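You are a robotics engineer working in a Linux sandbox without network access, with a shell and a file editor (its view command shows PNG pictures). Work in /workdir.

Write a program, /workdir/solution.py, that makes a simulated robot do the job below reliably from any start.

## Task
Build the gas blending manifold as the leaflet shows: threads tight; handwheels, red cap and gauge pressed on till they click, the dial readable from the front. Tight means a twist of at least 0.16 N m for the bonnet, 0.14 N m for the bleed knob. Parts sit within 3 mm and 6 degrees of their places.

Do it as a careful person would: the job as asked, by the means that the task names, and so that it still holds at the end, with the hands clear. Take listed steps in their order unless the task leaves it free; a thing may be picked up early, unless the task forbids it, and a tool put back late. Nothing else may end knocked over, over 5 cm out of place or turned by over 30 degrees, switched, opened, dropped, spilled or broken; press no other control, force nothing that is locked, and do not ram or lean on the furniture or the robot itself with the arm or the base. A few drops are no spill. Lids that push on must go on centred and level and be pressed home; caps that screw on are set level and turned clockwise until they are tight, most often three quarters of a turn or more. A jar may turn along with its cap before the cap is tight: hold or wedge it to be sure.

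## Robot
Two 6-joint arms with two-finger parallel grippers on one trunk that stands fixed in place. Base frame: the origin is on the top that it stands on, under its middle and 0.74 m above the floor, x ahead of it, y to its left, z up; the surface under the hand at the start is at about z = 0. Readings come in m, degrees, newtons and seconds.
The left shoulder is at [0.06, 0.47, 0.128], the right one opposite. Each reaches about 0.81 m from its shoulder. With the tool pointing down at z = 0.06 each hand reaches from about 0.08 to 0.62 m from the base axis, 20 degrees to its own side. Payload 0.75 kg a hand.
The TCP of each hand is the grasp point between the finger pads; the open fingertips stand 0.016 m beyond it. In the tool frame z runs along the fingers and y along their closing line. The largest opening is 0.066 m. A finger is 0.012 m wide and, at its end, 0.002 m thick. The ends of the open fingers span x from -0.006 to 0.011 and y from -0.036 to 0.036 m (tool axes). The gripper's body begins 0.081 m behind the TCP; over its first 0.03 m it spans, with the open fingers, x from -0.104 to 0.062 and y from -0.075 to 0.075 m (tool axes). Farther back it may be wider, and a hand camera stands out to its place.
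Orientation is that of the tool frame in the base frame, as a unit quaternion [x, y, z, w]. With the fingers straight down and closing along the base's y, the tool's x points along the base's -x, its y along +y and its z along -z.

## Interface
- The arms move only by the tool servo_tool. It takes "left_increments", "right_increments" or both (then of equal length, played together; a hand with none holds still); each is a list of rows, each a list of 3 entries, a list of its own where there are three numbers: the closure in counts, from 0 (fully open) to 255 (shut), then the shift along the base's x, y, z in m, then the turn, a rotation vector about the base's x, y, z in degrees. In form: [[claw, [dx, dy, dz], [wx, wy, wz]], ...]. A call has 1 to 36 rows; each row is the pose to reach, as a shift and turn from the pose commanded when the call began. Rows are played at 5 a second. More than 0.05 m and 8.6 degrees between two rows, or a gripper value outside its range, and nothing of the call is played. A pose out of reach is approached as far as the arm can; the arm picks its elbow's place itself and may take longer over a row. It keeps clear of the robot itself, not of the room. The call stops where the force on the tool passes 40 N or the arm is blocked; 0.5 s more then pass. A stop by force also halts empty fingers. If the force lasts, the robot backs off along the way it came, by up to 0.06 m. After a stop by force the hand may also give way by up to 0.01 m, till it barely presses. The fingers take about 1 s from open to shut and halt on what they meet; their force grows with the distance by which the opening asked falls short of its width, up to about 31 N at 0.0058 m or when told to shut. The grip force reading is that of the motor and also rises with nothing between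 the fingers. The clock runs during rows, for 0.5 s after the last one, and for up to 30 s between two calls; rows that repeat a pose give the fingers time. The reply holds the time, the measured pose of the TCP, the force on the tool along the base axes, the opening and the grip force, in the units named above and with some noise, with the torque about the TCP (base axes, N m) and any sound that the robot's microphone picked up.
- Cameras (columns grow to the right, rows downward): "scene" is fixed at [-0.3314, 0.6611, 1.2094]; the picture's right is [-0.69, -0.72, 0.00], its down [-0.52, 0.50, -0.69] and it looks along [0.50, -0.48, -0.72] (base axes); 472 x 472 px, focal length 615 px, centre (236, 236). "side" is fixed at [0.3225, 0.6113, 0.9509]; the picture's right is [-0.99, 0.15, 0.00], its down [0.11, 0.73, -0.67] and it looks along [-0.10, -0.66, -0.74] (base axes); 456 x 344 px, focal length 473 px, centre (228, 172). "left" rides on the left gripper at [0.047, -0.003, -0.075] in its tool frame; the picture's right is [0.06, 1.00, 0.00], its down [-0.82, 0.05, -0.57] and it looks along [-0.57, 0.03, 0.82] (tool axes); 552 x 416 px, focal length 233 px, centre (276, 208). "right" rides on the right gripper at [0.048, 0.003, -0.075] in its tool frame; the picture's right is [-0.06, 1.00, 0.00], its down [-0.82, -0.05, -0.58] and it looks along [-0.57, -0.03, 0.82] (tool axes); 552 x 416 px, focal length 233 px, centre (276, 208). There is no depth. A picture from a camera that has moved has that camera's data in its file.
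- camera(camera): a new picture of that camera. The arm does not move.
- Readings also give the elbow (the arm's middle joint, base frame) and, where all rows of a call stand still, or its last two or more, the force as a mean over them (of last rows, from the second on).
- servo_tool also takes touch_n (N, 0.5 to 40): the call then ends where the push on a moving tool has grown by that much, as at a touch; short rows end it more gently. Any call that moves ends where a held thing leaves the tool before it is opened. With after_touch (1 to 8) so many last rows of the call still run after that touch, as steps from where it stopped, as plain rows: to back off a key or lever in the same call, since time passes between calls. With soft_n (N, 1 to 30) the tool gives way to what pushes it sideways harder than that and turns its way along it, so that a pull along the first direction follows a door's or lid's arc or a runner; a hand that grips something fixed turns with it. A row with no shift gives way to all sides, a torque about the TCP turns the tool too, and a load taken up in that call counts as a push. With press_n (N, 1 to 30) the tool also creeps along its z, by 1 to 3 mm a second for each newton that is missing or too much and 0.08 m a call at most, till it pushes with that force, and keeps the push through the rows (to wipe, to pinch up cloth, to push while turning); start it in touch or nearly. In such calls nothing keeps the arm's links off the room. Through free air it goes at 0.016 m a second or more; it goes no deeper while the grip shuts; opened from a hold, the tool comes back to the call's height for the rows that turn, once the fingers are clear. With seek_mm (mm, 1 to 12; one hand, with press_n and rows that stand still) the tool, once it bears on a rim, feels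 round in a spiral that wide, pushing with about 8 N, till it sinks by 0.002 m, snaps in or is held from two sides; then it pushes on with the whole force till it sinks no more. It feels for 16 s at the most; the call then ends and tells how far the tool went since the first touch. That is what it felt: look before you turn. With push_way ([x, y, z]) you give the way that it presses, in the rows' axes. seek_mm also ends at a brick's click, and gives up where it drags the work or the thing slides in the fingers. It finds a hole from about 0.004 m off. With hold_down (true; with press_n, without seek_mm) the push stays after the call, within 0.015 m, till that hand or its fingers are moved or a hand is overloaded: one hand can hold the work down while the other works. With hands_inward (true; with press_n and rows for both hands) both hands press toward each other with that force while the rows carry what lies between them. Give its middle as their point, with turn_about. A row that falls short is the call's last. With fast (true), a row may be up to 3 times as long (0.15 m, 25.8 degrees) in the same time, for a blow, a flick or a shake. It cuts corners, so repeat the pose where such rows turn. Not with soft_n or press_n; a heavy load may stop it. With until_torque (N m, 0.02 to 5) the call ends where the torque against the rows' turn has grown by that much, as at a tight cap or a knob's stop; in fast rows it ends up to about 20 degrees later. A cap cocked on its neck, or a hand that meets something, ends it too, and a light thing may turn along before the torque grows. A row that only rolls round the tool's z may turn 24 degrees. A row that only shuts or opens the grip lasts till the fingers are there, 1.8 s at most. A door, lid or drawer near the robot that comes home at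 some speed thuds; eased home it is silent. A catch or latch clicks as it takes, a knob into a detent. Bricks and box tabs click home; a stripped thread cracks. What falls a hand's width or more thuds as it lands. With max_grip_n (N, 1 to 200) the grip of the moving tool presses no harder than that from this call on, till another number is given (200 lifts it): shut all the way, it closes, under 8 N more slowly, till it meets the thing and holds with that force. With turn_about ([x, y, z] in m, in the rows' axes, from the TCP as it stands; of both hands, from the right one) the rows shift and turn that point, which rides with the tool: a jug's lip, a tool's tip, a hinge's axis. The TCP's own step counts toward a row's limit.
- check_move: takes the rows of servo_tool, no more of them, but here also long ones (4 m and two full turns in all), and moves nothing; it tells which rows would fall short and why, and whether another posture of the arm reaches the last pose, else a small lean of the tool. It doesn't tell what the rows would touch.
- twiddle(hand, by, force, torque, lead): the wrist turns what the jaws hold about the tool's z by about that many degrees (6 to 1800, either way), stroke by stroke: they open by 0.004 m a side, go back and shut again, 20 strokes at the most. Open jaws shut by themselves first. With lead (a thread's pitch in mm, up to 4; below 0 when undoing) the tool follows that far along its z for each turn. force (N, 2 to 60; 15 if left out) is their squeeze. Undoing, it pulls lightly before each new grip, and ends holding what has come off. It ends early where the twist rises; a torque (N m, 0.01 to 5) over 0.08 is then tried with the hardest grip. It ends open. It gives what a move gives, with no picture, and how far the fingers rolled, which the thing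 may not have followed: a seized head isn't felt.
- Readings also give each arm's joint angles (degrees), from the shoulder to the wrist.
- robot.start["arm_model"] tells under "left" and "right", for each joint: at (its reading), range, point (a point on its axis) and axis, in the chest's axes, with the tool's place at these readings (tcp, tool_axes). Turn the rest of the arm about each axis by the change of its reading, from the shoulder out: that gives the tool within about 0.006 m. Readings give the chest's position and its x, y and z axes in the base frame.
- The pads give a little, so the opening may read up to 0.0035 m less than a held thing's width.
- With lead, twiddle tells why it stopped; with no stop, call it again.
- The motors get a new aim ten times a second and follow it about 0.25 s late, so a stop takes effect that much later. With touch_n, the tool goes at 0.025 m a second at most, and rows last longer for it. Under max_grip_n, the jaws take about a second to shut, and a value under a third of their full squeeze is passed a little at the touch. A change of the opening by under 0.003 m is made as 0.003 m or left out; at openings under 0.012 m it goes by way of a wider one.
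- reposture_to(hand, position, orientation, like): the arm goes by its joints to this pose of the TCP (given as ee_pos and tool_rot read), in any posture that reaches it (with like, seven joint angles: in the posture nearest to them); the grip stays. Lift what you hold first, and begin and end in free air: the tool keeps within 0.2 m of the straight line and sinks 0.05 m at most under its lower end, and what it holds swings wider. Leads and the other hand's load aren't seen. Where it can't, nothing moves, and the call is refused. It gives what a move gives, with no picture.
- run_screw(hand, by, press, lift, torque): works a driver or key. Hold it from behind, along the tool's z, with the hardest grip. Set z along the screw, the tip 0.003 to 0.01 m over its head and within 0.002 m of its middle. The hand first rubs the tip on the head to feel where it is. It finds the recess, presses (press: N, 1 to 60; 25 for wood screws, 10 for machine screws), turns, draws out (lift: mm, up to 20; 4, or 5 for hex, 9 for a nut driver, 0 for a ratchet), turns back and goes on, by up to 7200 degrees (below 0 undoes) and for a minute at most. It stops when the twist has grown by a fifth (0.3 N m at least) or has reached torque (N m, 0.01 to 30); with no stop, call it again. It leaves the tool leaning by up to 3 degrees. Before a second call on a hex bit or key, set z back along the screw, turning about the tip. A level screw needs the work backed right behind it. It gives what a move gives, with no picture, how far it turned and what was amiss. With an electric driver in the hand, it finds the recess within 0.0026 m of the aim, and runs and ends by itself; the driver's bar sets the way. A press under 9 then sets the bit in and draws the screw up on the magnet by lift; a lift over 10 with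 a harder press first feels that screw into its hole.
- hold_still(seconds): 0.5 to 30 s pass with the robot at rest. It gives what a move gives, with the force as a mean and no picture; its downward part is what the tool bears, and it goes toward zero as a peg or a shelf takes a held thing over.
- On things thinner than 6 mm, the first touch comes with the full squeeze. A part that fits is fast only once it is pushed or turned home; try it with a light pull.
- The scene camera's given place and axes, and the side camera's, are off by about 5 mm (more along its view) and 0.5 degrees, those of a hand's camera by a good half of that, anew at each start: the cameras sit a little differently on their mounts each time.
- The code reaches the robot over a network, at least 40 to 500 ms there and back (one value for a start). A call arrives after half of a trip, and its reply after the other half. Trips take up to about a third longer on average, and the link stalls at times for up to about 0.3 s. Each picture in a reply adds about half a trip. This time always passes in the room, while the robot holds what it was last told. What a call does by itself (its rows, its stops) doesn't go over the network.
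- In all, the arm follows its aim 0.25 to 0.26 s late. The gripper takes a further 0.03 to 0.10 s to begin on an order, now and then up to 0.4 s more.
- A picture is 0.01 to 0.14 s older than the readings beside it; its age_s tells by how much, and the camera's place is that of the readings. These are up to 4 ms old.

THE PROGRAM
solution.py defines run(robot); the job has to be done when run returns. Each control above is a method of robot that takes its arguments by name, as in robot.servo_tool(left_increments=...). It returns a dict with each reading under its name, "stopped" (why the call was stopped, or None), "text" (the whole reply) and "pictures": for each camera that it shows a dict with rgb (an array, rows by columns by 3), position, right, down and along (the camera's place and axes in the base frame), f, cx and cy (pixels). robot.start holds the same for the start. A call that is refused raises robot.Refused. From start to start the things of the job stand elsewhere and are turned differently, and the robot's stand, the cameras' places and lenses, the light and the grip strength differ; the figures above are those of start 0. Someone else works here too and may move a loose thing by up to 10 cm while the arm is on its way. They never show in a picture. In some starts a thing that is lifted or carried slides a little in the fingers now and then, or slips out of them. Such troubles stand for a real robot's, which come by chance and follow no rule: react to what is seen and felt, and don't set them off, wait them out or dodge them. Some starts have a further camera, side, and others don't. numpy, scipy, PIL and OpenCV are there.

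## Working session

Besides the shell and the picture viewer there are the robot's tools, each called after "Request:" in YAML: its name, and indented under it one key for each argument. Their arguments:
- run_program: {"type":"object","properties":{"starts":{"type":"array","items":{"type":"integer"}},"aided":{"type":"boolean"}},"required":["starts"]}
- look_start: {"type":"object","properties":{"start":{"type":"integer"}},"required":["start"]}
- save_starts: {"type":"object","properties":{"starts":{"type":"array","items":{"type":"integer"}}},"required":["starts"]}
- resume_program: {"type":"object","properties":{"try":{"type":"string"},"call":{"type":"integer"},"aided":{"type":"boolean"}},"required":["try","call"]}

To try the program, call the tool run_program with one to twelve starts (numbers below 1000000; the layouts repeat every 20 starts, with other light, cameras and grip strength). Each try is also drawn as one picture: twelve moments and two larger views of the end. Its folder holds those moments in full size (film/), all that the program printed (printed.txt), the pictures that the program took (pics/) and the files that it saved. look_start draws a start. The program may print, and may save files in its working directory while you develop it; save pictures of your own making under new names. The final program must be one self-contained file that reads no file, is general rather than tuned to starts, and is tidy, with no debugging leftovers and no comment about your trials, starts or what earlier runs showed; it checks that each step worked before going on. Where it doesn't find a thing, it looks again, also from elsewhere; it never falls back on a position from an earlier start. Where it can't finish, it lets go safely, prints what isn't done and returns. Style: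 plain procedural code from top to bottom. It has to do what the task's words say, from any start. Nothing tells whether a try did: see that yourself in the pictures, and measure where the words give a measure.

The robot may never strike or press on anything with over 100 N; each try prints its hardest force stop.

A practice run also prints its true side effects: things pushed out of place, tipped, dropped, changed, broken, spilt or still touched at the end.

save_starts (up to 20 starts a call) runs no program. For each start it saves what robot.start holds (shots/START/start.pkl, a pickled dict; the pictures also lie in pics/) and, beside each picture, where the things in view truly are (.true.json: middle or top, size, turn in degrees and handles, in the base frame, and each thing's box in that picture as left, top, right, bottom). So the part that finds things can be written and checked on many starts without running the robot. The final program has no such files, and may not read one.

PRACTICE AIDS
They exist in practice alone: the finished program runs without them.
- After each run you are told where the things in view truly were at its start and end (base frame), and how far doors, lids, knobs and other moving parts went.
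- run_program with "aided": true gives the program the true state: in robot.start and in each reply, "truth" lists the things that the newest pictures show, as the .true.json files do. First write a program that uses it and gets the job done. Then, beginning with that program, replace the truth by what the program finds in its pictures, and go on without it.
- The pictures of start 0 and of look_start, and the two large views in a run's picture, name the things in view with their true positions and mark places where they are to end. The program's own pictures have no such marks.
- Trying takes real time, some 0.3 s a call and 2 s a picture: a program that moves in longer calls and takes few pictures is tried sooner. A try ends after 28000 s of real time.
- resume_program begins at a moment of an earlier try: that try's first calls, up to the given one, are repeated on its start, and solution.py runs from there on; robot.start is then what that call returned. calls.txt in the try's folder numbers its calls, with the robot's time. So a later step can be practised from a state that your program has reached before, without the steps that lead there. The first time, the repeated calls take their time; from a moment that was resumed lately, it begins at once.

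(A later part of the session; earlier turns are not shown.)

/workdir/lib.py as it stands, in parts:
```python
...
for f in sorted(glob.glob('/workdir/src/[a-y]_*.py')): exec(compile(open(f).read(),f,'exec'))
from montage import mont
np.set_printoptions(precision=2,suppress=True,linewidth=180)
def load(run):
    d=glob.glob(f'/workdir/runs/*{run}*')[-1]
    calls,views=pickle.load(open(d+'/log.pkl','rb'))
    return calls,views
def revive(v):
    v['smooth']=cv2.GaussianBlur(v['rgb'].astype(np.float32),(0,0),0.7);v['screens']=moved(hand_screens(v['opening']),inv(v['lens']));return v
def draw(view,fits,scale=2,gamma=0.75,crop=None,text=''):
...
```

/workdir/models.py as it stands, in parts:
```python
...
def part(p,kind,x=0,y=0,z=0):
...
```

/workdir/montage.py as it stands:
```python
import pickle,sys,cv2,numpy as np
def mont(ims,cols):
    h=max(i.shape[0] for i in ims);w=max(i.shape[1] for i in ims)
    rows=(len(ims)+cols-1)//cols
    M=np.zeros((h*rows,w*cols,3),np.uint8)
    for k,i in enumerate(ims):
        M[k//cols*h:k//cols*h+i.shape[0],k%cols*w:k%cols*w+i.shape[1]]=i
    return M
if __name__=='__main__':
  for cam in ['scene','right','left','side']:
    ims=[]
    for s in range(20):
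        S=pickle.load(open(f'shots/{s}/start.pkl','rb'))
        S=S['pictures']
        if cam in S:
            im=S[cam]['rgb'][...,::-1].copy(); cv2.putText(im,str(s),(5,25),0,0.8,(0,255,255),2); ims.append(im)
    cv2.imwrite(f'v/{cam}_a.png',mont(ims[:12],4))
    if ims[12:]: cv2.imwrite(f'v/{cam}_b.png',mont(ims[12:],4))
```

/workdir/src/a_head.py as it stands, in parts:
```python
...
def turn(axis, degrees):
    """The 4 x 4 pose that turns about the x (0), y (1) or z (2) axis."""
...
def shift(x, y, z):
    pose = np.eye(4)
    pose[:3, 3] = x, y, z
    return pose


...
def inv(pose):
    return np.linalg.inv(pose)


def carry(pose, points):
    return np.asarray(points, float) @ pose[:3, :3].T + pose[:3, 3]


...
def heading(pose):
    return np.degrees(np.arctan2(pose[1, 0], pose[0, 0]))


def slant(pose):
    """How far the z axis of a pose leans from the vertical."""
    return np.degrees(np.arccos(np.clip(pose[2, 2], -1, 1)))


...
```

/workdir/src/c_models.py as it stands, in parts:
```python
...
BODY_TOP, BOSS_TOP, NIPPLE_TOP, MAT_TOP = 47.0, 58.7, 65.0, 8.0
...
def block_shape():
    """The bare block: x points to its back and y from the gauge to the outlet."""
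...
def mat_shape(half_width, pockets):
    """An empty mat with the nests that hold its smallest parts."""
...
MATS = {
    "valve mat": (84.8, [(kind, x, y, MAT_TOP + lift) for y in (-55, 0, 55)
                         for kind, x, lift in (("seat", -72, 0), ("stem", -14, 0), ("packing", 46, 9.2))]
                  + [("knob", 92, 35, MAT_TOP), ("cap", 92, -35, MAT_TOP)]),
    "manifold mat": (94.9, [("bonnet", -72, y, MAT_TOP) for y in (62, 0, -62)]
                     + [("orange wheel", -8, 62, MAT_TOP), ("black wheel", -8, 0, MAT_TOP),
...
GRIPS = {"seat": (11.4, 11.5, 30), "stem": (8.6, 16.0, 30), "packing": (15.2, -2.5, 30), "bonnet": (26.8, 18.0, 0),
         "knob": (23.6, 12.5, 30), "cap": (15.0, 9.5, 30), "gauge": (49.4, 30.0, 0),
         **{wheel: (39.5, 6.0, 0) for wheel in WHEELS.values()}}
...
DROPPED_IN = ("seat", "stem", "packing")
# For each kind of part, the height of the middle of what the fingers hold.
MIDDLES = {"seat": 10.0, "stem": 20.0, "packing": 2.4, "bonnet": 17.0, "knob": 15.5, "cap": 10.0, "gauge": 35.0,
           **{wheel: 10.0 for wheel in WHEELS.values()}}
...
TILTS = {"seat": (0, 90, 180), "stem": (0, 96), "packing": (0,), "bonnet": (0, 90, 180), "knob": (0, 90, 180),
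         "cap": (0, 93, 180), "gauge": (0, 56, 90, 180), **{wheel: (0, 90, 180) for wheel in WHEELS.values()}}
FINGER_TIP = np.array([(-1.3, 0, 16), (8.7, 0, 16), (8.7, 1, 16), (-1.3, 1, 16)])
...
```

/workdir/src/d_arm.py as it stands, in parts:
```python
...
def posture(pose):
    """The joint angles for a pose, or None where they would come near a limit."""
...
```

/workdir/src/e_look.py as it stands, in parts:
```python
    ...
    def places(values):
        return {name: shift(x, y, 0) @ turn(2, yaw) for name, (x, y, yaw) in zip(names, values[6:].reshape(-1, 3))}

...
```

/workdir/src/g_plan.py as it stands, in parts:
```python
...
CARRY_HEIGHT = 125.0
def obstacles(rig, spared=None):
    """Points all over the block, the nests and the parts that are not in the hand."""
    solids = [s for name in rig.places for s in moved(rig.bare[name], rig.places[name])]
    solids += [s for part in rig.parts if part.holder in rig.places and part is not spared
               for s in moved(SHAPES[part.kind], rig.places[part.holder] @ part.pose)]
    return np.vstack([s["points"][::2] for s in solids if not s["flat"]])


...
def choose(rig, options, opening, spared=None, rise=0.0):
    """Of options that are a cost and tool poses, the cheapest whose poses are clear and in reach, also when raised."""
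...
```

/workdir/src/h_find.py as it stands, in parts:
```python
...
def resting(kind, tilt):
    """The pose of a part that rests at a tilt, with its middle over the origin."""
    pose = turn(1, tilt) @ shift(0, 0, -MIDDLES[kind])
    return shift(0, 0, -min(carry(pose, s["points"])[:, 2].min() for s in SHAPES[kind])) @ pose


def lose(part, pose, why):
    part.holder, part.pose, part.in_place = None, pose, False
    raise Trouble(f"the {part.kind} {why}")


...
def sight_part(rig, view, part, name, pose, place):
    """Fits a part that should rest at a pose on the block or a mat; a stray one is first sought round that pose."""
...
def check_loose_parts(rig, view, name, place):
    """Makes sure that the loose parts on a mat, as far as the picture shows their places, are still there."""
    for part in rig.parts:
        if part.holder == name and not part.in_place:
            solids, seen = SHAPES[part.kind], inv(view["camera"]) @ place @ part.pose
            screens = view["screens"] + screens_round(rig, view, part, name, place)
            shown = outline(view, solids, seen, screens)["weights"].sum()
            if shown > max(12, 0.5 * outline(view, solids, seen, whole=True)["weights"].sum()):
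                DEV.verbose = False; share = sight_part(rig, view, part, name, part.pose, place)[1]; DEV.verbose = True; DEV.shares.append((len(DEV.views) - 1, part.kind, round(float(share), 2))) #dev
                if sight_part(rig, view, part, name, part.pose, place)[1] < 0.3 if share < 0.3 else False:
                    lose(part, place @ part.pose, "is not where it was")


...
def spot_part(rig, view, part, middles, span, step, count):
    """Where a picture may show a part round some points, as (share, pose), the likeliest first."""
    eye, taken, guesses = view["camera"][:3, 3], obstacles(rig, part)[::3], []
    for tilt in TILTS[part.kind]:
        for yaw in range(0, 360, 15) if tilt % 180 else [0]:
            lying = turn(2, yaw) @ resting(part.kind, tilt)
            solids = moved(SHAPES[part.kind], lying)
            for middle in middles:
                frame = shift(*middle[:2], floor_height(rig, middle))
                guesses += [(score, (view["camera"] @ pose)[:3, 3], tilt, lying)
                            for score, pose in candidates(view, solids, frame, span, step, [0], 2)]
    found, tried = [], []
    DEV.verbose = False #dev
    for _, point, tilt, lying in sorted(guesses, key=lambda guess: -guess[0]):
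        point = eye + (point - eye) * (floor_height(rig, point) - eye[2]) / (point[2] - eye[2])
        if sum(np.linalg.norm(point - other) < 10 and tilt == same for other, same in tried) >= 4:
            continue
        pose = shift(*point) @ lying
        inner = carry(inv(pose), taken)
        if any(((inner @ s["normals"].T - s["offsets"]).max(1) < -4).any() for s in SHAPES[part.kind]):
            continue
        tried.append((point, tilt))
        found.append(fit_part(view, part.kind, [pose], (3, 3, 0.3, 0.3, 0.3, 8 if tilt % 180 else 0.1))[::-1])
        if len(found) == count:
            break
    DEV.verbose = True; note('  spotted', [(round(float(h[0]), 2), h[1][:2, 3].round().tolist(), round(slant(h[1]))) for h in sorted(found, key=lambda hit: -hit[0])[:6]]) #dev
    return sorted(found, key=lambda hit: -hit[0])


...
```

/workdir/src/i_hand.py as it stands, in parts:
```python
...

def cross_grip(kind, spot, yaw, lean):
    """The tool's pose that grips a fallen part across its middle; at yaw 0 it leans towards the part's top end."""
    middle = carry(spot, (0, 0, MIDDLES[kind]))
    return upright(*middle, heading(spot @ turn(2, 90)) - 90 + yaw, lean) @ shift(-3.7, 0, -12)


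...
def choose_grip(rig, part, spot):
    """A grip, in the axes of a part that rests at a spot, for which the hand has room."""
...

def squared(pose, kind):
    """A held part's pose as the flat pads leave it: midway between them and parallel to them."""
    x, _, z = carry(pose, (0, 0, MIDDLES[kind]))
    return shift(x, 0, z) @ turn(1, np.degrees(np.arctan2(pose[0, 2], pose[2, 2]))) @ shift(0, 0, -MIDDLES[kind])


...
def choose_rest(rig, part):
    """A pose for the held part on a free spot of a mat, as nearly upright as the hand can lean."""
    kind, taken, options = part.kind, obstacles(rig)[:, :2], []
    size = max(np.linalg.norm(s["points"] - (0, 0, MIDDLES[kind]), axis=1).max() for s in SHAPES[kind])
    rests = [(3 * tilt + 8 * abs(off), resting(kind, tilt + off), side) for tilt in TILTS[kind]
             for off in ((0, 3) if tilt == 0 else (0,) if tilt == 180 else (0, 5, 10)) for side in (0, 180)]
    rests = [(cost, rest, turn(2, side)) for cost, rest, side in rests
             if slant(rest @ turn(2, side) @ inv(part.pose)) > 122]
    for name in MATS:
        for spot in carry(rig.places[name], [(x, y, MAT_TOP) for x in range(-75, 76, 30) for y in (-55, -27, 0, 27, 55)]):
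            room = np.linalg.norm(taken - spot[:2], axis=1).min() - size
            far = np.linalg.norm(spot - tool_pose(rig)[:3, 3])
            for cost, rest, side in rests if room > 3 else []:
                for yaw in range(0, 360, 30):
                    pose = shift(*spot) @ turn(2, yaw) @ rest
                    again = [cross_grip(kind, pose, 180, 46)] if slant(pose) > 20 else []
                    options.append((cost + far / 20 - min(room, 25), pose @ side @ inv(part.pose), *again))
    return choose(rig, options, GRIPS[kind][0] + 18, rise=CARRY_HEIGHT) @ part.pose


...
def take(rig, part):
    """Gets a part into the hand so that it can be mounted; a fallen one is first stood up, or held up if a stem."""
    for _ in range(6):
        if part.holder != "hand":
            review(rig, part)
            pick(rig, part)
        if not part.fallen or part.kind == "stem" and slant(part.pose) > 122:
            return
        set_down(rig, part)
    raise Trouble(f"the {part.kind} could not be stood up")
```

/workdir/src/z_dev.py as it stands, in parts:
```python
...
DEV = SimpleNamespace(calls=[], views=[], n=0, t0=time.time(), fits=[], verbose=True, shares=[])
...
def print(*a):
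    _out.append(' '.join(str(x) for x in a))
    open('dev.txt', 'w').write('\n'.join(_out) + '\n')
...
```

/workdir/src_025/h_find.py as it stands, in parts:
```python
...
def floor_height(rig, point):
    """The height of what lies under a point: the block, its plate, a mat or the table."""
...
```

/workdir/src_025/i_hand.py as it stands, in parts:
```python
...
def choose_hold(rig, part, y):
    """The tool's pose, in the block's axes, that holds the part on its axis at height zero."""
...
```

```bash
cd /workdir; python - <<'E'
def sub(f,a,b,n=1):
    s=open(f).read(); assert s.count(a)>=1,(f,a); open(f,'w').write(s.replace(a,b) if n==0 else s.replace(a,b,n))
s=open('src/h_find.py').read()
i=s.index("                DEV.verbose = False; share"); j=s.index("                    lose(part, place @ part.pose")
s=s[:i]+'''                DEV.verbose = False #dev
                _, share = sight_part(rig, view, part, name, part.pose, place)
                DEV.verbose = True; DEV.shares.append((len(DEV.views) - 1, part.kind, round(float(share), 2))) #dev
                if share < 0.3:
'''+s[j:]
open('src/h_find.py','w').write(s)
s=open('lib.py').read()
s=s.replace("from montage","DEV=SimpleNamespace(verbose=False,shares=[],views=[]);note=lambda *a:None;keep_fit=lambda *a:None\nfrom montage").replace("v['screens']=","v['free']=np.ones(v['rgb'].shape[:2],np.uint8);v['load']=[];v['screens']=")
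s+='''
def load_rig(run,name):
    d=pickle.load(open(glob.glob(f'/workdir/runs/*{run}*')[-1]+f'/cp_{name}.pkl','rb'))
    rig=SimpleNamespace(**d); rig.bare={'block':block_shape(),**{n:mat_shape(*m) for n,m in MATS.items()}}
    for p in rig.parts:
        if not hasattr(p,'stray'): p.stray=False; p.last_rest=(p.holder,p.pose)
    return rig
'''
open('lib.py','w').write(s)
E
cat > t38.py <<'E'
import lib
from lib import *
import time,sys
rng=np.random.default_rng(0)
log=[]
lib.note=lambda *a: log.append(a)
def trial(cp,kind,y):
    rig=load_rig('025_start15',cp); part=next(p for p in rig.parts if p.kind==kind and not p.in_place)
    home=(rig.places[part.holder]@part.pose)[:3,3]; goal=carry(rig.places['block'],(0,y,0))
    pts=obstacles(rig,part)
    while True:
        c=home+(goal-home)*rng.uniform(0,1)**2+np.r_[rng.normal(0,55,2),0]; c[2]=floor_height(rig,c)
        tilt=rng.choice(TILTS[kind][1:] or (0,)); pose=shift(*c)@turn(2,rng.uniform(0,360))@resting(kind,tilt)
        inner=carry(inv(pose),pts)
        size=25 if kind=='gauge' else 18
        if c[2]<9 and np.linalg.norm(pts[:,:2]-c[:2],axis=1).min()>size and 150<c[0]<490: break
    out=f"{kind} at {c[:2].round()} tilt {tilt}: "; t=time.time()
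    try:
        for n in range(6):
            part.holder='valve mat'; part.pose=inv(rig.places['valve mat'])@pose; part.fallen=slant(pose)>20
            grip=choose_grip(rig,part,pose); a=log[-1]; out+=f"P(l{a[9]} r{a[3]}) "
            rig.joints=posture(pose@grip)-rig.offsets
            part.holder,part.pose='hand',squared(inv(grip),kind); part.grip_yaw=0
            if not part.fallen or kind=='stem' and slant(part.pose)>122:
                if kind=='stem': choose_hold(rig,part,y); a=log[-1]; out+=f"H(y{a[7]} l{a[9]} r{a[3]})"
                break
            rest=choose_rest(rig,part); a=log[-1]; out+=f"D(t{slant(rest):.0f} l{a[9]} r{a[3]} {a[5][:2].round()}) "
            tl=min(TILTS[kind],key=lambda t:abs(t-slant(rest)))
            pose=shift(*carry(rest,(0,0,MIDDLES[kind]))[:2],MAT_TOP)@turn(2,np.degrees(np.arctan2(rest[1,2],rest[0,2])))@resting(kind,tl)
        else: out+='ENDLESS'
    except Trouble as e: out+='FAIL '+str(e)
    print(out,f'{time.time()-t:.0f}s',flush=True)
for cp,kind,y,n in (('cap143','gauge',-139,8),('orangewheel-78','knob',102,4),('knob102','cap',143,3),('bonnet-78','black wheel',48,3),('packing-78','bonnet',48,4),('seat-78','stem',48,4),('survey','seat',48,4)):
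    if len(sys.argv)>1 and kind not in sys.argv[1:]: continue
    for i in range(n): trial(cp,kind,y)
E
timeout 560 python t38.py
```

```text
gauge at [ 343. -429.] tilt 56: P(l-22 r0) D(t0 l34 r0 [ 330. -476.]) P(l0 r0)  0s
gauge at [ 385. -344.] tilt 56: P(l11 r0) D(t0 l-45 r0 [ 338. -464.]) P(l0 r0)  1s
gauge at [ 299. -474.] tilt 180: P(l56 r0) D(t90 l-34 r0 [ 298. -483.]) P(l47 r6) D(t0 l-43 r0 [ 314. -475.]) P(l0 r0)  1s
gauge at [ 434. -521.] tilt 56: P(l-22 r0) D(t0 l34 r0 [ 331. -584.]) P(l0 r0)  0s
gauge at [ 399. -457.] tilt 56: P(l-7 r0) D(t0 l49 r0 [ 327. -477.]) P(l0 r0)  1s
gauge at [ 357. -448.] tilt 90: P(l56 r0) D(t0 l-34 r0 [ 342. -474.]) P(l0 r0)  0s
gauge at [ 450. -469.] tilt 90: P(l56 r1) D(t0 l-34 r0 [ 342. -474.]) P(l0 r0)  0s
gauge at [ 397. -295.] tilt 56: P(l23 r0) D(t0 l-33 r0 [ 342. -474.]) P(l0 r0)  0s
knob at [410.  87.] tilt 180: P(l53 r0) D(t90 l-37 r0 [315.   2.]) P(l50 r0) D(t0 l-40 r0 [313.  25.]) P(l30 r0)  1s
knob at [265.  62.] tilt 90: P(l53 r0) D(t0 l-37 r0 [312.  79.]) P(l30 r0)  0s
knob at [346. 146.] tilt 90: FAIL no pose of the hand reaches there 0s
knob at [381. 152.] tilt 180: P(l50 r0) D(t90 l-40 r0 [315.   2.]) P(l50 r0) D(t0 l-40 r0 [313.  25.]) P(l30 r0)  1s
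cap at [471. -24.] tilt 180: P(l53 r0) D(t93 l-34 r0 [333.  -8.]) P(l53 r0) D(t0 l-40 r0 [313.  25.]) P(l30 r0)  2s
cap at [488.  -5.] tilt 180: P(l53 r0) D(t93 l-34 r0 [333.  -8.]) P(l53 r0) D(t0 l-40 r0 [313.  25.]) P(l30 r0)  1s
cap at [423.  67.] tilt 180: P(l50 r0) D(t93 l-37 r0 [316.   2.]) P(l50 r0) D(t0 l-43 r0 [313.  25.]) P(l30 r0)  2s
black wheel at [ 237. -502.] tilt 90: P(l56 r0) D(t0 l-34 r0 [ 242. -515.]) P(l0 r0)  0s
black wheel at [ 328. -432.] tilt 90: P(l38 r0) D(t3 l-49 r192 [ 242. -517.]) P(l0 r0)  12s
black wheel at [ 345. -481.] tilt 90: P(l44 r0) D(t0 l-46 r0 [ 272. -543.]) P(l0 r0)  1s
bonnet at [ 170. -457.] tilt 180: P(l41 r0) D(t100 l-39 r45 [273.  18.]) P(l38 r0) D(t3 l-49 r0 [312.  25.]) P(l20 r0)  13s
bonnet at [ 252. -450.] tilt 180: P(l50 r0) D(t100 l-30 r2 [ 242. -466.]) P(l44 r0) D(t0 l-46 r0 [ 364. -595.]) P(l0 r0)  8s
bonnet at [ 262. -488.] tilt 180: P(l44 r0) D(t95 l-41 r70 [273.  18.]) P(l38 r0) D(t3 l-49 r0 [312.  25.]) P(l20 r0)  13s
bonnet at [ 187. -559.] tilt 180: P(l50 r0) D(t100 l-30 r2 [ 242. -466.]) P(l44 r0) D(t0 l-46 r0 [ 364. -595.]) P(l0 r0)  9s
stem at [ 192. -150.] tilt 96: P(l-7 r0) D(t96 l-7 r0 [329.  -2.]) P(l53 r1) H(y14 l-43 r0) 2s
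stem at [271.  17.] tilt 96: P(l38 r0) D(t96 l38 r0 [328.  24.]) P(l50 r0) H(y14 l-46 r0) 3s
stem at [ 190. -124.] tilt 96: P(l-1 r2) D(t96 l-1 r0 [328.  -2.]) P(l53 r1) H(y14 l-43 r0) 2s
stem at [270.  11.] tilt 96: P(l-10 r0) D(t96 l-10 r0 [319.  -2.]) P(l53 r1) H(y14 l-43 r0) 1s
seat at [170. -25.] tilt 90: P(l-4 r0) D(t90 l-4 r0 [329.  -4.]) P(l53 r1) D(t0 l-37 r0 [313.  72.]) P(l30 r0)  2s
seat at [190. 162.] tilt 180: P(l47 r0) D(t100 l-33 r82 [272.  18.]) P(l38 r0) D(t3 l-49 r210 [312.  72.]) P(l30 r0)  30s
seat at [276. -38.] tilt 180: P(l41 r1) D(t100 l-39 r173 [273.  18.]) P(l38 r0) D(t3 l-49 r210 [312.  72.]) P(l30 r0)  37s
seat at [306.  75.] tilt 90: P(l-28 r239) D(t90 l-28 r53 [272.  19.]) P(l38 r0) D(t3 l-49 r210 [312.  72.]) P(l30 r0)  23s
```

```bash
cd /workdir; python - <<'E'
def sub(f,a,b,n=1):
    s=open(f).read(); assert s.count(a)>=1,(f,a); open(f,'w').write(s.replace(a,b) if n==0 else s.replace(a,b,n))
f='src/i_hand.py'
s=open(f).read()
i=s.index('def cross_grip'); j=s.index('def squared')
s=s[:i]+'''def cross_grip(kind, spot, yaw, lean, roll=0):
    """The tool's pose that grips a fallen part across its middle; at yaw 0 its tip leans to the part's top end."""
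    middle = carry(spot, (0, 0, MIDDLES[kind]))
    ahead = heading(spot @ turn(2, 90)) - 90
    return shift(*middle) @ turn(2, ahead + yaw) @ turn(0, roll) @ turn(1, 180 - lean) @ shift(-3.7, 0, -12)


def fallen_grips(kind, spot):
    """The tool poses that grip a fallen part, cheapest where they lean by half of a quarter turn or of its tilt."""
    inverted, options = slant(spot) > 160, []
    for yaw in range(0, 360, 15 if inverted else 180):
        for lean in range(-52, 57, 3):
            for roll in [0] if inverted else [0, -15, 15]:
                pose = cross_grip(kind, spot, yaw, lean, roll)
                left = 180 - slant(inv(spot) @ pose) - 90 * inverted
                options.append(((left ** 2 + 0.85 * lean ** 2) / 90 + 4 * abs(roll), pose))
    return options


def choose_grip(rig, part, spot):
    """A grip, in the axes of a part that rests at a spot, for which the hand has room."""
    opening = GRIPS[part.kind][0] + 18
    tips = np.vstack([FINGER_TIP + (0, side * opening / 2, 0) for side in (1, -1)])
    floor, options = floor_height(rig, carry(spot, (0, 0, MIDDLES[part.kind]))), []
    for cost, pose in (fallen_grips if part.fallen else upright_grips)(part.kind, spot):
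        short = max(0.0, floor + 0.5 - carry(pose, tips)[:, 2].min())
        options.append((cost + (3 * short ** 2 if part.fallen else 50 * short), shift(0, 0, short) @ pose))
    return inv(spot) @ choose(rig, options, opening, part, CARRY_HEIGHT - spot[2, 3])


'''+s[j:]
s=s.replace('rests = [(3 * tilt + 8 * abs(off),','rests = [(1.3 * tilt + 4 * off,').replace('part.kind == "stem" and slant','part.kind in DROPPED_IN and slant').replace('or held up if a stem.','or just held so.')
open(f,'w').write(s)
sub('src/c_models.py','MIDDLES = {"seat": 10.0','MIDDLES = {"seat": 13.0')
sub('t38.py',"kind=='stem' and","kind in DROPPED_IN and");sub('t38.py',"if kind=='stem':","if kind in DROPPED_IN:")
E
timeout 560 python t38.py
```

```text
gauge at [ 343. -429.] tilt 56: P(l-31 r0) D(t0 l25 r0 [ 331. -474.]) P(l0 r0)  0s
gauge at [ 385. -344.] tilt 56: P(l11 r0) D(t0 l-45 r0 [ 338. -464.]) P(l0 r0)  1s
gauge at [ 299. -474.] tilt 180: P(l50 r0) D(t90 l-40 r0 [ 297. -484.]) P(l38 r0) D(t0 l-52 r0 [ 314. -475.]) P(l0 r0)  1s
gauge at [ 434. -521.] tilt 56: P(l-31 r0) D(t0 l25 r0 [ 333. -584.]) P(l0 r0)  0s
gauge at [ 399. -457.] tilt 56: P(l-7 r0) D(t0 l49 r0 [ 327. -477.]) P(l0 r0)  1s
gauge at [ 357. -448.] tilt 90: P(l50 r0) D(t0 l-40 r0 [ 343. -474.]) P(l0 r0)  0s
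gauge at [ 450. -469.] tilt 90: P(l50 r0) D(t0 l-40 r0 [ 343. -474.]) P(l0 r0)  0s
gauge at [ 397. -295.] tilt 56: P(l26 r0) D(t0 l-30 r0 [ 342. -474.]) P(l0 r0)  0s
knob at [410.  87.] tilt 180: P(l47 r0) D(t90 l-43 r0 [314.   2.]) P(l50 r0) D(t0 l-40 r0 [313.  25.]) P(l30 r0)  1s
knob at [265.  62.] tilt 90: P(l50 r0) D(t0 l-40 r0 [312.  79.]) P(l30 r0)  0s
knob at [346. 146.] tilt 90: FAIL no pose of the hand reaches there 0s
knob at [381. 152.] tilt 180: P(l47 r0) D(t90 l-43 r0 [314.   2.]) P(l50 r0) D(t0 l-40 r0 [313.  25.]) P(l30 r0)  1s
cap at [471. -24.] tilt 180: P(l50 r0) D(t93 l-37 r0 [316.   2.]) P(l50 r0) D(t0 l-43 r0 [313.  25.]) P(l30 r0)  1s
cap at [488.  -5.] tilt 180: P(l50 r0) D(t93 l-37 r0 [316.   2.]) P(l50 r0) D(t0 l-43 r0 [313.  25.]) P(l30 r0)  1s
cap at [423.  67.] tilt 180: P(l50 r0) D(t93 l-37 r0 [316.   2.]) P(l50 r0) D(t0 l-43 r0 [313.  25.]) P(l30 r0)  1s
black wheel at [ 237. -502.] tilt 90: P(l50 r0) D(t0 l-40 r0 [ 242. -516.]) P(l0 r0)  0s
black wheel at [ 328. -432.] tilt 90: P(l38 r0) D(t90 l38 r0 [ 241. -482.]) P(l50 r0) D(t0 l-40 r0 [ 242. -516.]) P(l0 r0)  14s
black wheel at [ 345. -481.] tilt 90: P(l44 r0) D(t0 l-46 r0 [ 272. -543.]) P(l0 r0)  0s
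bonnet at [ 170. -457.] tilt 180: P(l41 r0) D(t180 l41 r0 [ 242. -481.]) P(l47 r0) D(t95 l-38 r46 [273.  18.]) P(l38 r0) D(t3 l-49 r0 [312.  25.]) P(l20 r0)  19s
bonnet at [ 252. -450.] tilt 180: P(l50 r0) D(t100 l-30 r2 [ 242. -466.]) P(l44 r0) D(t0 l-46 r0 [ 364. -595.]) P(l0 r0)  7s
bonnet at [ 262. -488.] tilt 180: P(l44 r0) D(t180 l44 r0 [ 242. -481.]) P(l47 r0) D(t95 l-38 r46 [273.  18.]) P(l38 r0) D(t3 l-49 r0 [312.  25.]) P(l20 r0)  18s
bonnet at [ 187. -559.] tilt 180: P(l50 r0) D(t100 l-30 r2 [ 242. -466.]) P(l44 r0) D(t0 l-46 r0 [ 364. -595.]) P(l0 r0)  6s
stem at [ 192. -150.] tilt 96: P(l-7 r0) D(t96 l-7 r0 [329.  -2.]) P(l50 r0) H(y14 l-46 r0) 1s
stem at [271.  17.] tilt 96: P(l38 r0) D(t96 l38 r0 [328.  24.]) P(l50 r0) H(y14 l-46 r0) 3s
stem at [ 190. -124.] tilt 96: P(l-1 r2) D(t96 l-1 r0 [328.  -2.]) P(l50 r0) H(y14 l-46 r0) 2s
stem at [270.  11.] tilt 96: P(l-10 r0) D(t96 l-10 r0 [319.  -2.]) P(l50 r0) H(y14 l-46 r0) 1s
seat at [170. -25.] tilt 90: P(l-4 r0) D(t90 l-4 r0 [329.  -4.]) P(l47 r0) H(y14 l-43 r0) 1s
seat at [190. 162.] tilt 180: P(l44 r0) D(t180 l44 r0 [329.  21.]) P(l38 r0) D(t180 l38 r0 [328.  22.]) P(l35 r0) D(t180 l35 r0 [327.  22.]) P(l47 r0) D(t180 l47 r0 [329.  21.]) P(l41 r0) D(t180 l41 r0 [328.  22.]) P(l47 r0) D(t180 l47 r0 [329.  21.]) ENDLESS 62s
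seat at [276. -38.] tilt 180: P(l38 r0) D(t180 l38 r0 [328.  22.]) P(l47 r0) D(t180 l47 r0 [329.  21.]) P(l41 r0) D(t180 l41 r0 [328.  22.]) P(l47 r0) D(t180 l47 r0 [329.  21.]) P(l41 r0) D(t180 l41 r0 [328.  22.]) P(l47 r0) D(t180 l47 r0 [329.  21.]) ENDLESS 60s
seat at [306.  75.] tilt 90: P(l-10 r77) D(t90 l-10 r0 [319.  -4.]) P(l47 r0) H(y14 l-43 r0) 2s
```

```bash
cd /workdir && ls && wc -l src/*.py && cat build.sh && cat x11.py && cat src/a_head.py src/c_models.py
```

```text
__pycache__
blockfit.pkl
blockfit2.pkl
blockfit3.pkl
build.sh
dev.py
devlib.py
items.pkl
kin.py
lib.py
matfit.pkl
matfit2.pkl
models.py
montage.py
pics
plot.py
runs
sfm.pkl
sfm.py
shots
showlog.py
solution.py
src
src_021
src_025
start0
stats.py
t1.py
t10.py
t11.py
t12.py
t13.py
t14.py
t15.py
t16.py
t17.py
t18.py
t19.py
t2.py
t20.py
t21.py
t22.py
t23.py
t24.py
t25.py
t26.py
t27.py
t28.py
t29.py
t3.py
t30.py
t31.py
t32.py
t33.py
t34.py
t35.py
t36.py
t37.py
t38.py
t4.py
t5.py
t6.py
t7.py
t8.py
t9.py
v
x1.py
x10.py
x11.py
x12.py
x2.py
x3.py
x4.py
x5.py
x6.py
x7.py
x8.py
x9.py
xlib.py
   70 src/a_head.py
  203 src/b_vis.py
  136 src/c_models.py
  169 src/d_arm.py
  142 src/e_look.py
   58 src/f_survey.py
   83 src/g_plan.py
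  155 src/h_find.py
  207 src/i_hand.py
  182 src/j_mount.py
   23 src/k_run.py
   53 src/z_dev.py
 1481 total
#!/bin/bash
# usage: build.sh experiment.py
cd /workdir; cat src/[a-y]_*.py src/z_dev.py "$@" > solution.py; python -m py_compile solution.py
def main(robot):
    rig = new_rig(robot)
    survey(rig)
    checkpoint(rig, 'survey')
    for kind, y in STEPS:
        note('=====', kind, y, 't', rig.reply['t'])
        do_step(rig, kind, y)
        checkpoint(rig, f'{kind}{y:.0f}'.replace(' ', '')); dump()
    rise_clear(rig)
    travel(rig, rig.places['block'] @ upright(0, 0, 260, 0)); look(rig)
    note('END', rig.reply['t'], [l for l in _out if 'Trying' in l], 'blocked', sum('BLOCKED' in l for l in _out))
from types import SimpleNamespace

import cv2
import numpy as np
from scipy.optimize import least_squares, lsq_linear
from scipy.spatial.transform import Rotation


class Trouble(Exception):
    """A step did not work."""


class OutOfReach(Trouble):
    """The arm cannot take a pose."""


# ---------------------------------------------------------------- poses

def turn(axis, degrees):
    """The 4 x 4 pose that turns about the x (0), y (1) or z (2) axis."""
    pose = np.eye(4)
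    i, j = (axis + 1) % 3, (axis + 2) % 3
    pose[i, i] = pose[j, j] = np.cos(np.radians(degrees))
    pose[j, i] = np.sin(np.radians(degrees))
    pose[i, j] = -pose[j, i]
    return pose


def shift(x, y, z):
    pose = np.eye(4)
    pose[:3, 3] = x, y, z
    return pose


def nudge(step):
    """The pose for a shift (mm) and a rotation vector (degrees)."""
    pose = shift(*step[:3])
    pose[:3, :3] = Rotation.from_rotvec(step[3:], degrees=True).as_matrix()
    return pose


def gap(a, b):
    """The shift and the rotation vector that lead from pose a to pose b."""
    spin = Rotation.from_matrix(b[:3, :3] @ a[:3, :3].T).as_rotvec(degrees=True)
    return np.r_[b[:3, 3] - a[:3, 3], spin]


def inv(pose):
    return np.linalg.inv(pose)


def carry(pose, points):
    return np.asarray(points, float) @ pose[:3, :3].T + pose[:3, 3]


def unit(v):
    return v / (np.linalg.norm(v, axis=-1, keepdims=True) + 1e-12)


def heading(pose):
    return np.degrees(np.arctan2(pose[1, 0], pose[0, 0]))


def slant(pose):
    """How far the z axis of a pose leans from the vertical."""
    return np.degrees(np.arccos(np.clip(pose[2, 2], -1, 1)))


def wrap(degrees):
    return (degrees + 180) % 360 - 180


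# ---------------------------------------------------------------- the shapes of the kit and the fingers

DARK, LIGHT, ANY = (-1 / 3,) * 3, (1 / 3,) * 3, (0, 0, 0)
COOL, BLUE, BRASS = (-0.8, 0, 1), (-1, -0.3, 1.3), (0.5, 0.5, -1)
GREEN, ORANGE, RED = (-1, 1, 0), (1, 0, -1), (1, -0.7, -0.3)

BODY_TOP, BOSS_TOP, NIPPLE_TOP, MAT_TOP = 47.0, 58.7, 65.0, 8.0
VALVES = {"air": 48.0, "oxygen": -15.0, "helium": -78.0}
WHEELS = {"air": "black wheel", "oxygen": "green wheel", "helium": "orange wheel"}
BLEED, OUTLET, GAUGE = 102.0, 143.0, -139.0


def lathe(profile, tint, weight=1.0, group=None, y=0.0):
    """A round solid or marking from (radius, height) pairs."""
    return loft([circle(0, y, z, r) for r, z in profile], tint, group, weight, spacing=1.0)


def box(x, y, low, high, tint):
    return loft([rectangle(-x, x, -y, y, low), rectangle(-x, x, -y, y, high)], tint, weight=0.5)


def label(valve, tint):
    return loft([rectangle(-42.9, -26.9, VALVES[valve] - 26, VALVES[valve] + 26, 11)], tint, spacing=1.5)


def block_shape():
    """The bare block: x points to its back and y from the gauge to the outlet."""
    body = box(20.9, 160.7, 10.9, BODY_TOP, BLUE)
    body["weights"] *= (body["points"][:, 2] > BODY_TOP - 0.1) & (body["points"][:, 0] > -20.8)
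    solids = [box(47.7, 167.3, 6.6, 10.9, COOL), body,
              label("air", DARK), label("oxygen", GREEN), label("helium", ORANGE)]
    for y, r in [(y, 9.9) for y in VALVES.values()] + [(BLEED, 4.9)]:
        solids.append(lathe([(r, BODY_TOP), (r, BOSS_TOP - 1), (r - 1, BOSS_TOP)], BRASS, y=y))
    for y in OUTLET, GAUGE:
        solids += [lathe([(8.5, BODY_TOP), (8.5, 52)], ANY, 0.2, y, y),
                   lathe([(4.6, 52), (4.6, NIPPLE_TOP - 1), (3.6, NIPPLE_TOP)], ANY, 0.2, y, y),
                   lathe([(1.8, NIPPLE_TOP + 0.05)], DARK, y=y)]
    return solids


def mat_shape(half_width, pockets):
    """An empty mat with the nests that hold its smallest parts."""
    solids = [loft([rectangle(-114.9, 114.9, -half_width, half_width, MAT_TOP - 0.8)], COOL, weight=0.7)]
    for kind, x, y, _ in pockets:
        if kind in NESTS:
            radius, height = NESTS[kind]
            solids += moved([lathe([(radius, 0), (radius, height)], ANY, 0.4)], shift(x, y, MAT_TOP))
    return solids


def wheel_shape(tint, hub):
    return [lathe([(16.7, 0), (20, 5), (20, 16.6), (16.7, 20)], tint, 0.3), lathe([(8.95, 20.05)], hub)]


SHAPES = {
    "seat": [lathe([(4.8, 0), (5.8, 1.35), (5.8, 18.35), (5.3, 18.85)], ANY), lathe([(3.1, 18)], DARK),
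             lathe([(5.5, 18.7)], LIGHT, 0.6)],
    "stem": [lathe([(7, 4.75), (7, 7.8)], ANY, 0.6, 0), lathe([(4.35, 7.8), (4.35, 32), (3.6, 32.7)], ANY, 0.6, 0),
             lathe([(3.45, 32.75)], ANY), lathe([(7, 7.7)], ANY, 0.6)],
    "packing": [lathe([(7.35, 0.2), (7.75, 0.6), (7.75, 4.3), (7.35, 4.7)], ANY), lathe([(5, 4.5)], ANY)],
    "bonnet": [lathe([(13.3, 0.3), (13.5, 8), (13.5, 29.8), (12.3, 32.8), (9.4, 34)], ANY, 0.5),
               lathe([(5.3, 34.6)], ANY)],
    "black wheel": wheel_shape(DARK, ANY),
    "green wheel": wheel_shape(GREEN, (1, -1, 0)),
    "orange wheel": wheel_shape(ORANGE, (-1, 0, 1)),
    "knob": [lathe([(7.9, -0.3), (7.9, 9.5)], ANY, 1, 0), lathe([(12.05, 9.5), (12.05, 21.4)], ANY, 1, 0),
             lathe([(11.75, 21.7)], ANY)],
    "cap": [lathe([(8.65, 0), (8.65, 4.1)], RED, 1, 0), lathe([(8.1, 4.1), (7.4, 17.6), (6.65, 18.6)], RED, 1, 0)],
    "gauge": [lathe([(8, 0), (8, 25.2)], ANY, 0.3, 0), lathe([(24.7, 25.2), (24.7, 44.65)], DARK, 1, 0),
              lathe([(21.45, 43.8)], LIGHT)],
}

# Each mat: its half width, and its pockets as (kind of part, x, y, height of the part's foot).
MATS = {
    "valve mat": (84.8, [(kind, x, y, MAT_TOP + lift) for y in (-55, 0, 55)
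                         for kind, x, lift in (("seat", -72, 0), ("stem", -14, 0), ("packing", 46, 9.2))]
                  + [("knob", 92, 35, MAT_TOP), ("cap", 92, -35, MAT_TOP)]),
    "manifold mat": (94.9, [("bonnet", -72, y, MAT_TOP) for y in (62, 0, -62)]
                     + [("orange wheel", -8, 62, MAT_TOP), ("black wheel", -8, 0, MAT_TOP),
                        ("green wheel", -8, -62, MAT_TOP), ("gauge", 66, 0, MAT_TOP)]),
}

NESTS = {"seat": (10.5, 3.4), "stem": (7.0, 5.0), "packing": (6.2, 9.2), "gauge": (11.5, 4.0)}

# For each kind of part: the width and the height at which the fingers' ends grip it, and the tool's usual lean.
GRIPS = {"seat": (11.4, 11.5, 30), "stem": (8.6, 16.0, 30), "packing": (15.2, -2.5, 30), "bonnet": (26.8, 18.0, 0),
         "knob": (23.6, 12.5, 30), "cap": (15.0, 9.5, 30), "gauge": (49.4, 30.0, 0),
         **{wheel: (39.5, 6.0, 0) for wheel in WHEELS.values()}}

# For each kind of part, heights of its foot over the table: where it would first meet the block, where it
# may catch on a rim, below which it has passed all rims, where it is set down, and where it ends.
HEIGHTS = {"seat": (58.7, 58.2, 54.0, 51.0, 48.7), "stem": (67.7, 67.7, 65.0, 63.7, 63.2),
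           "packing": (96.2, 96.2, 92.0, 75.0, 71.0), "bonnet": (96.2, 64.5, 54.5, 51.8, 47.5),
           "knob": (58.7, 58.7, 56.3, 54.4, 47.0), "cap": (65.0, 64.0, 58.5, 53.0, 52.3),
           "gauge": (65.0, 64.0, 57.5, 52.5, 52.0),
           **{wheel: (96.2, 96.0, 89.0, 83.4, 82.0) for wheel in WHEELS.values()}}

# For each threaded part: its pitch, and the middle and half the width of the hand's strokes (degrees).
THREADS = {"bonnet": (1.6, 30, 105), "knob": (1.25, 90, 45)}
DROPPED_IN = ("seat", "stem", "packing")

# For each kind of part, the height of the middle of what the fingers hold.
MIDDLES = {"seat": 13.0, "stem": 20.0, "packing": 2.4, "bonnet": 17.0, "knob": 15.5, "cap": 10.0, "gauge": 35.0,
           **{wheel: 10.0 for wheel in WHEELS.values()}}

# For each kind of part, the tilts at which it can come to rest.
TILTS = {"seat": (0, 90, 180), "stem": (0, 96), "packing": (0,), "bonnet": (0, 90, 180), "knob": (0, 90, 180),
         "cap": (0, 93, 180), "gauge": (0, 56, 90, 180), **{wheel: (0, 90, 180) for wheel in WHEELS.values()}}

FINGER_TIP = np.array([(-1.3, 0, 16), (8.7, 0, 16), (8.7, 1, 16), (-1.3, 1, 16)])
FINGER_ROOT = np.array([(-23.7, 6.2, -45), (20.7, 6.2, -45), (20.7, 29, -45), (-23.7, 29, -45)])


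def finger_pair(rings, opening, **options):
    rings = np.array(rings) + [0, opening / 2, 0]
    return [loft((rings * [1, side, 1])[:, ::side], **options) for side in (1, -1)]


def finger_shape(opening):
    """The ends of the fingers in the tool's axes."""
    solids = finger_pair([FINGER_TIP + 0.55 * (FINGER_ROOT - FINGER_TIP), FINGER_TIP], opening,
                         tint=DARK, group="fingers", spacing=0.8)
    return [dict(s, weights=s["weights"] * (s["points"][:, 2] > -16)) for s in solids]


def hand_screens(opening):
    """All of the hand that hides things from its camera, in the tool's axes."""
    return (finger_pair([FINGER_TIP + 1.3 * (FINGER_ROOT - FINGER_TIP), FINGER_TIP], opening, spacing=100)
            + finger_pair([rectangle(-26, 30, 5, 60, z) for z in (-70, -46)], opening, spacing=100))


# The gripper's body, its camera and the wrist, in the tool's axes.
HAND_BODY = [loft([rectangle(x0, x1, -y, y, z) for z in heights], spacing=50) for x0, x1, y, heights in
             [(-104, 62, 75, (-111, -81)), (30, 62, 22, (-81, -68)), (-50, 50, 50, (-230, -111))]]
```

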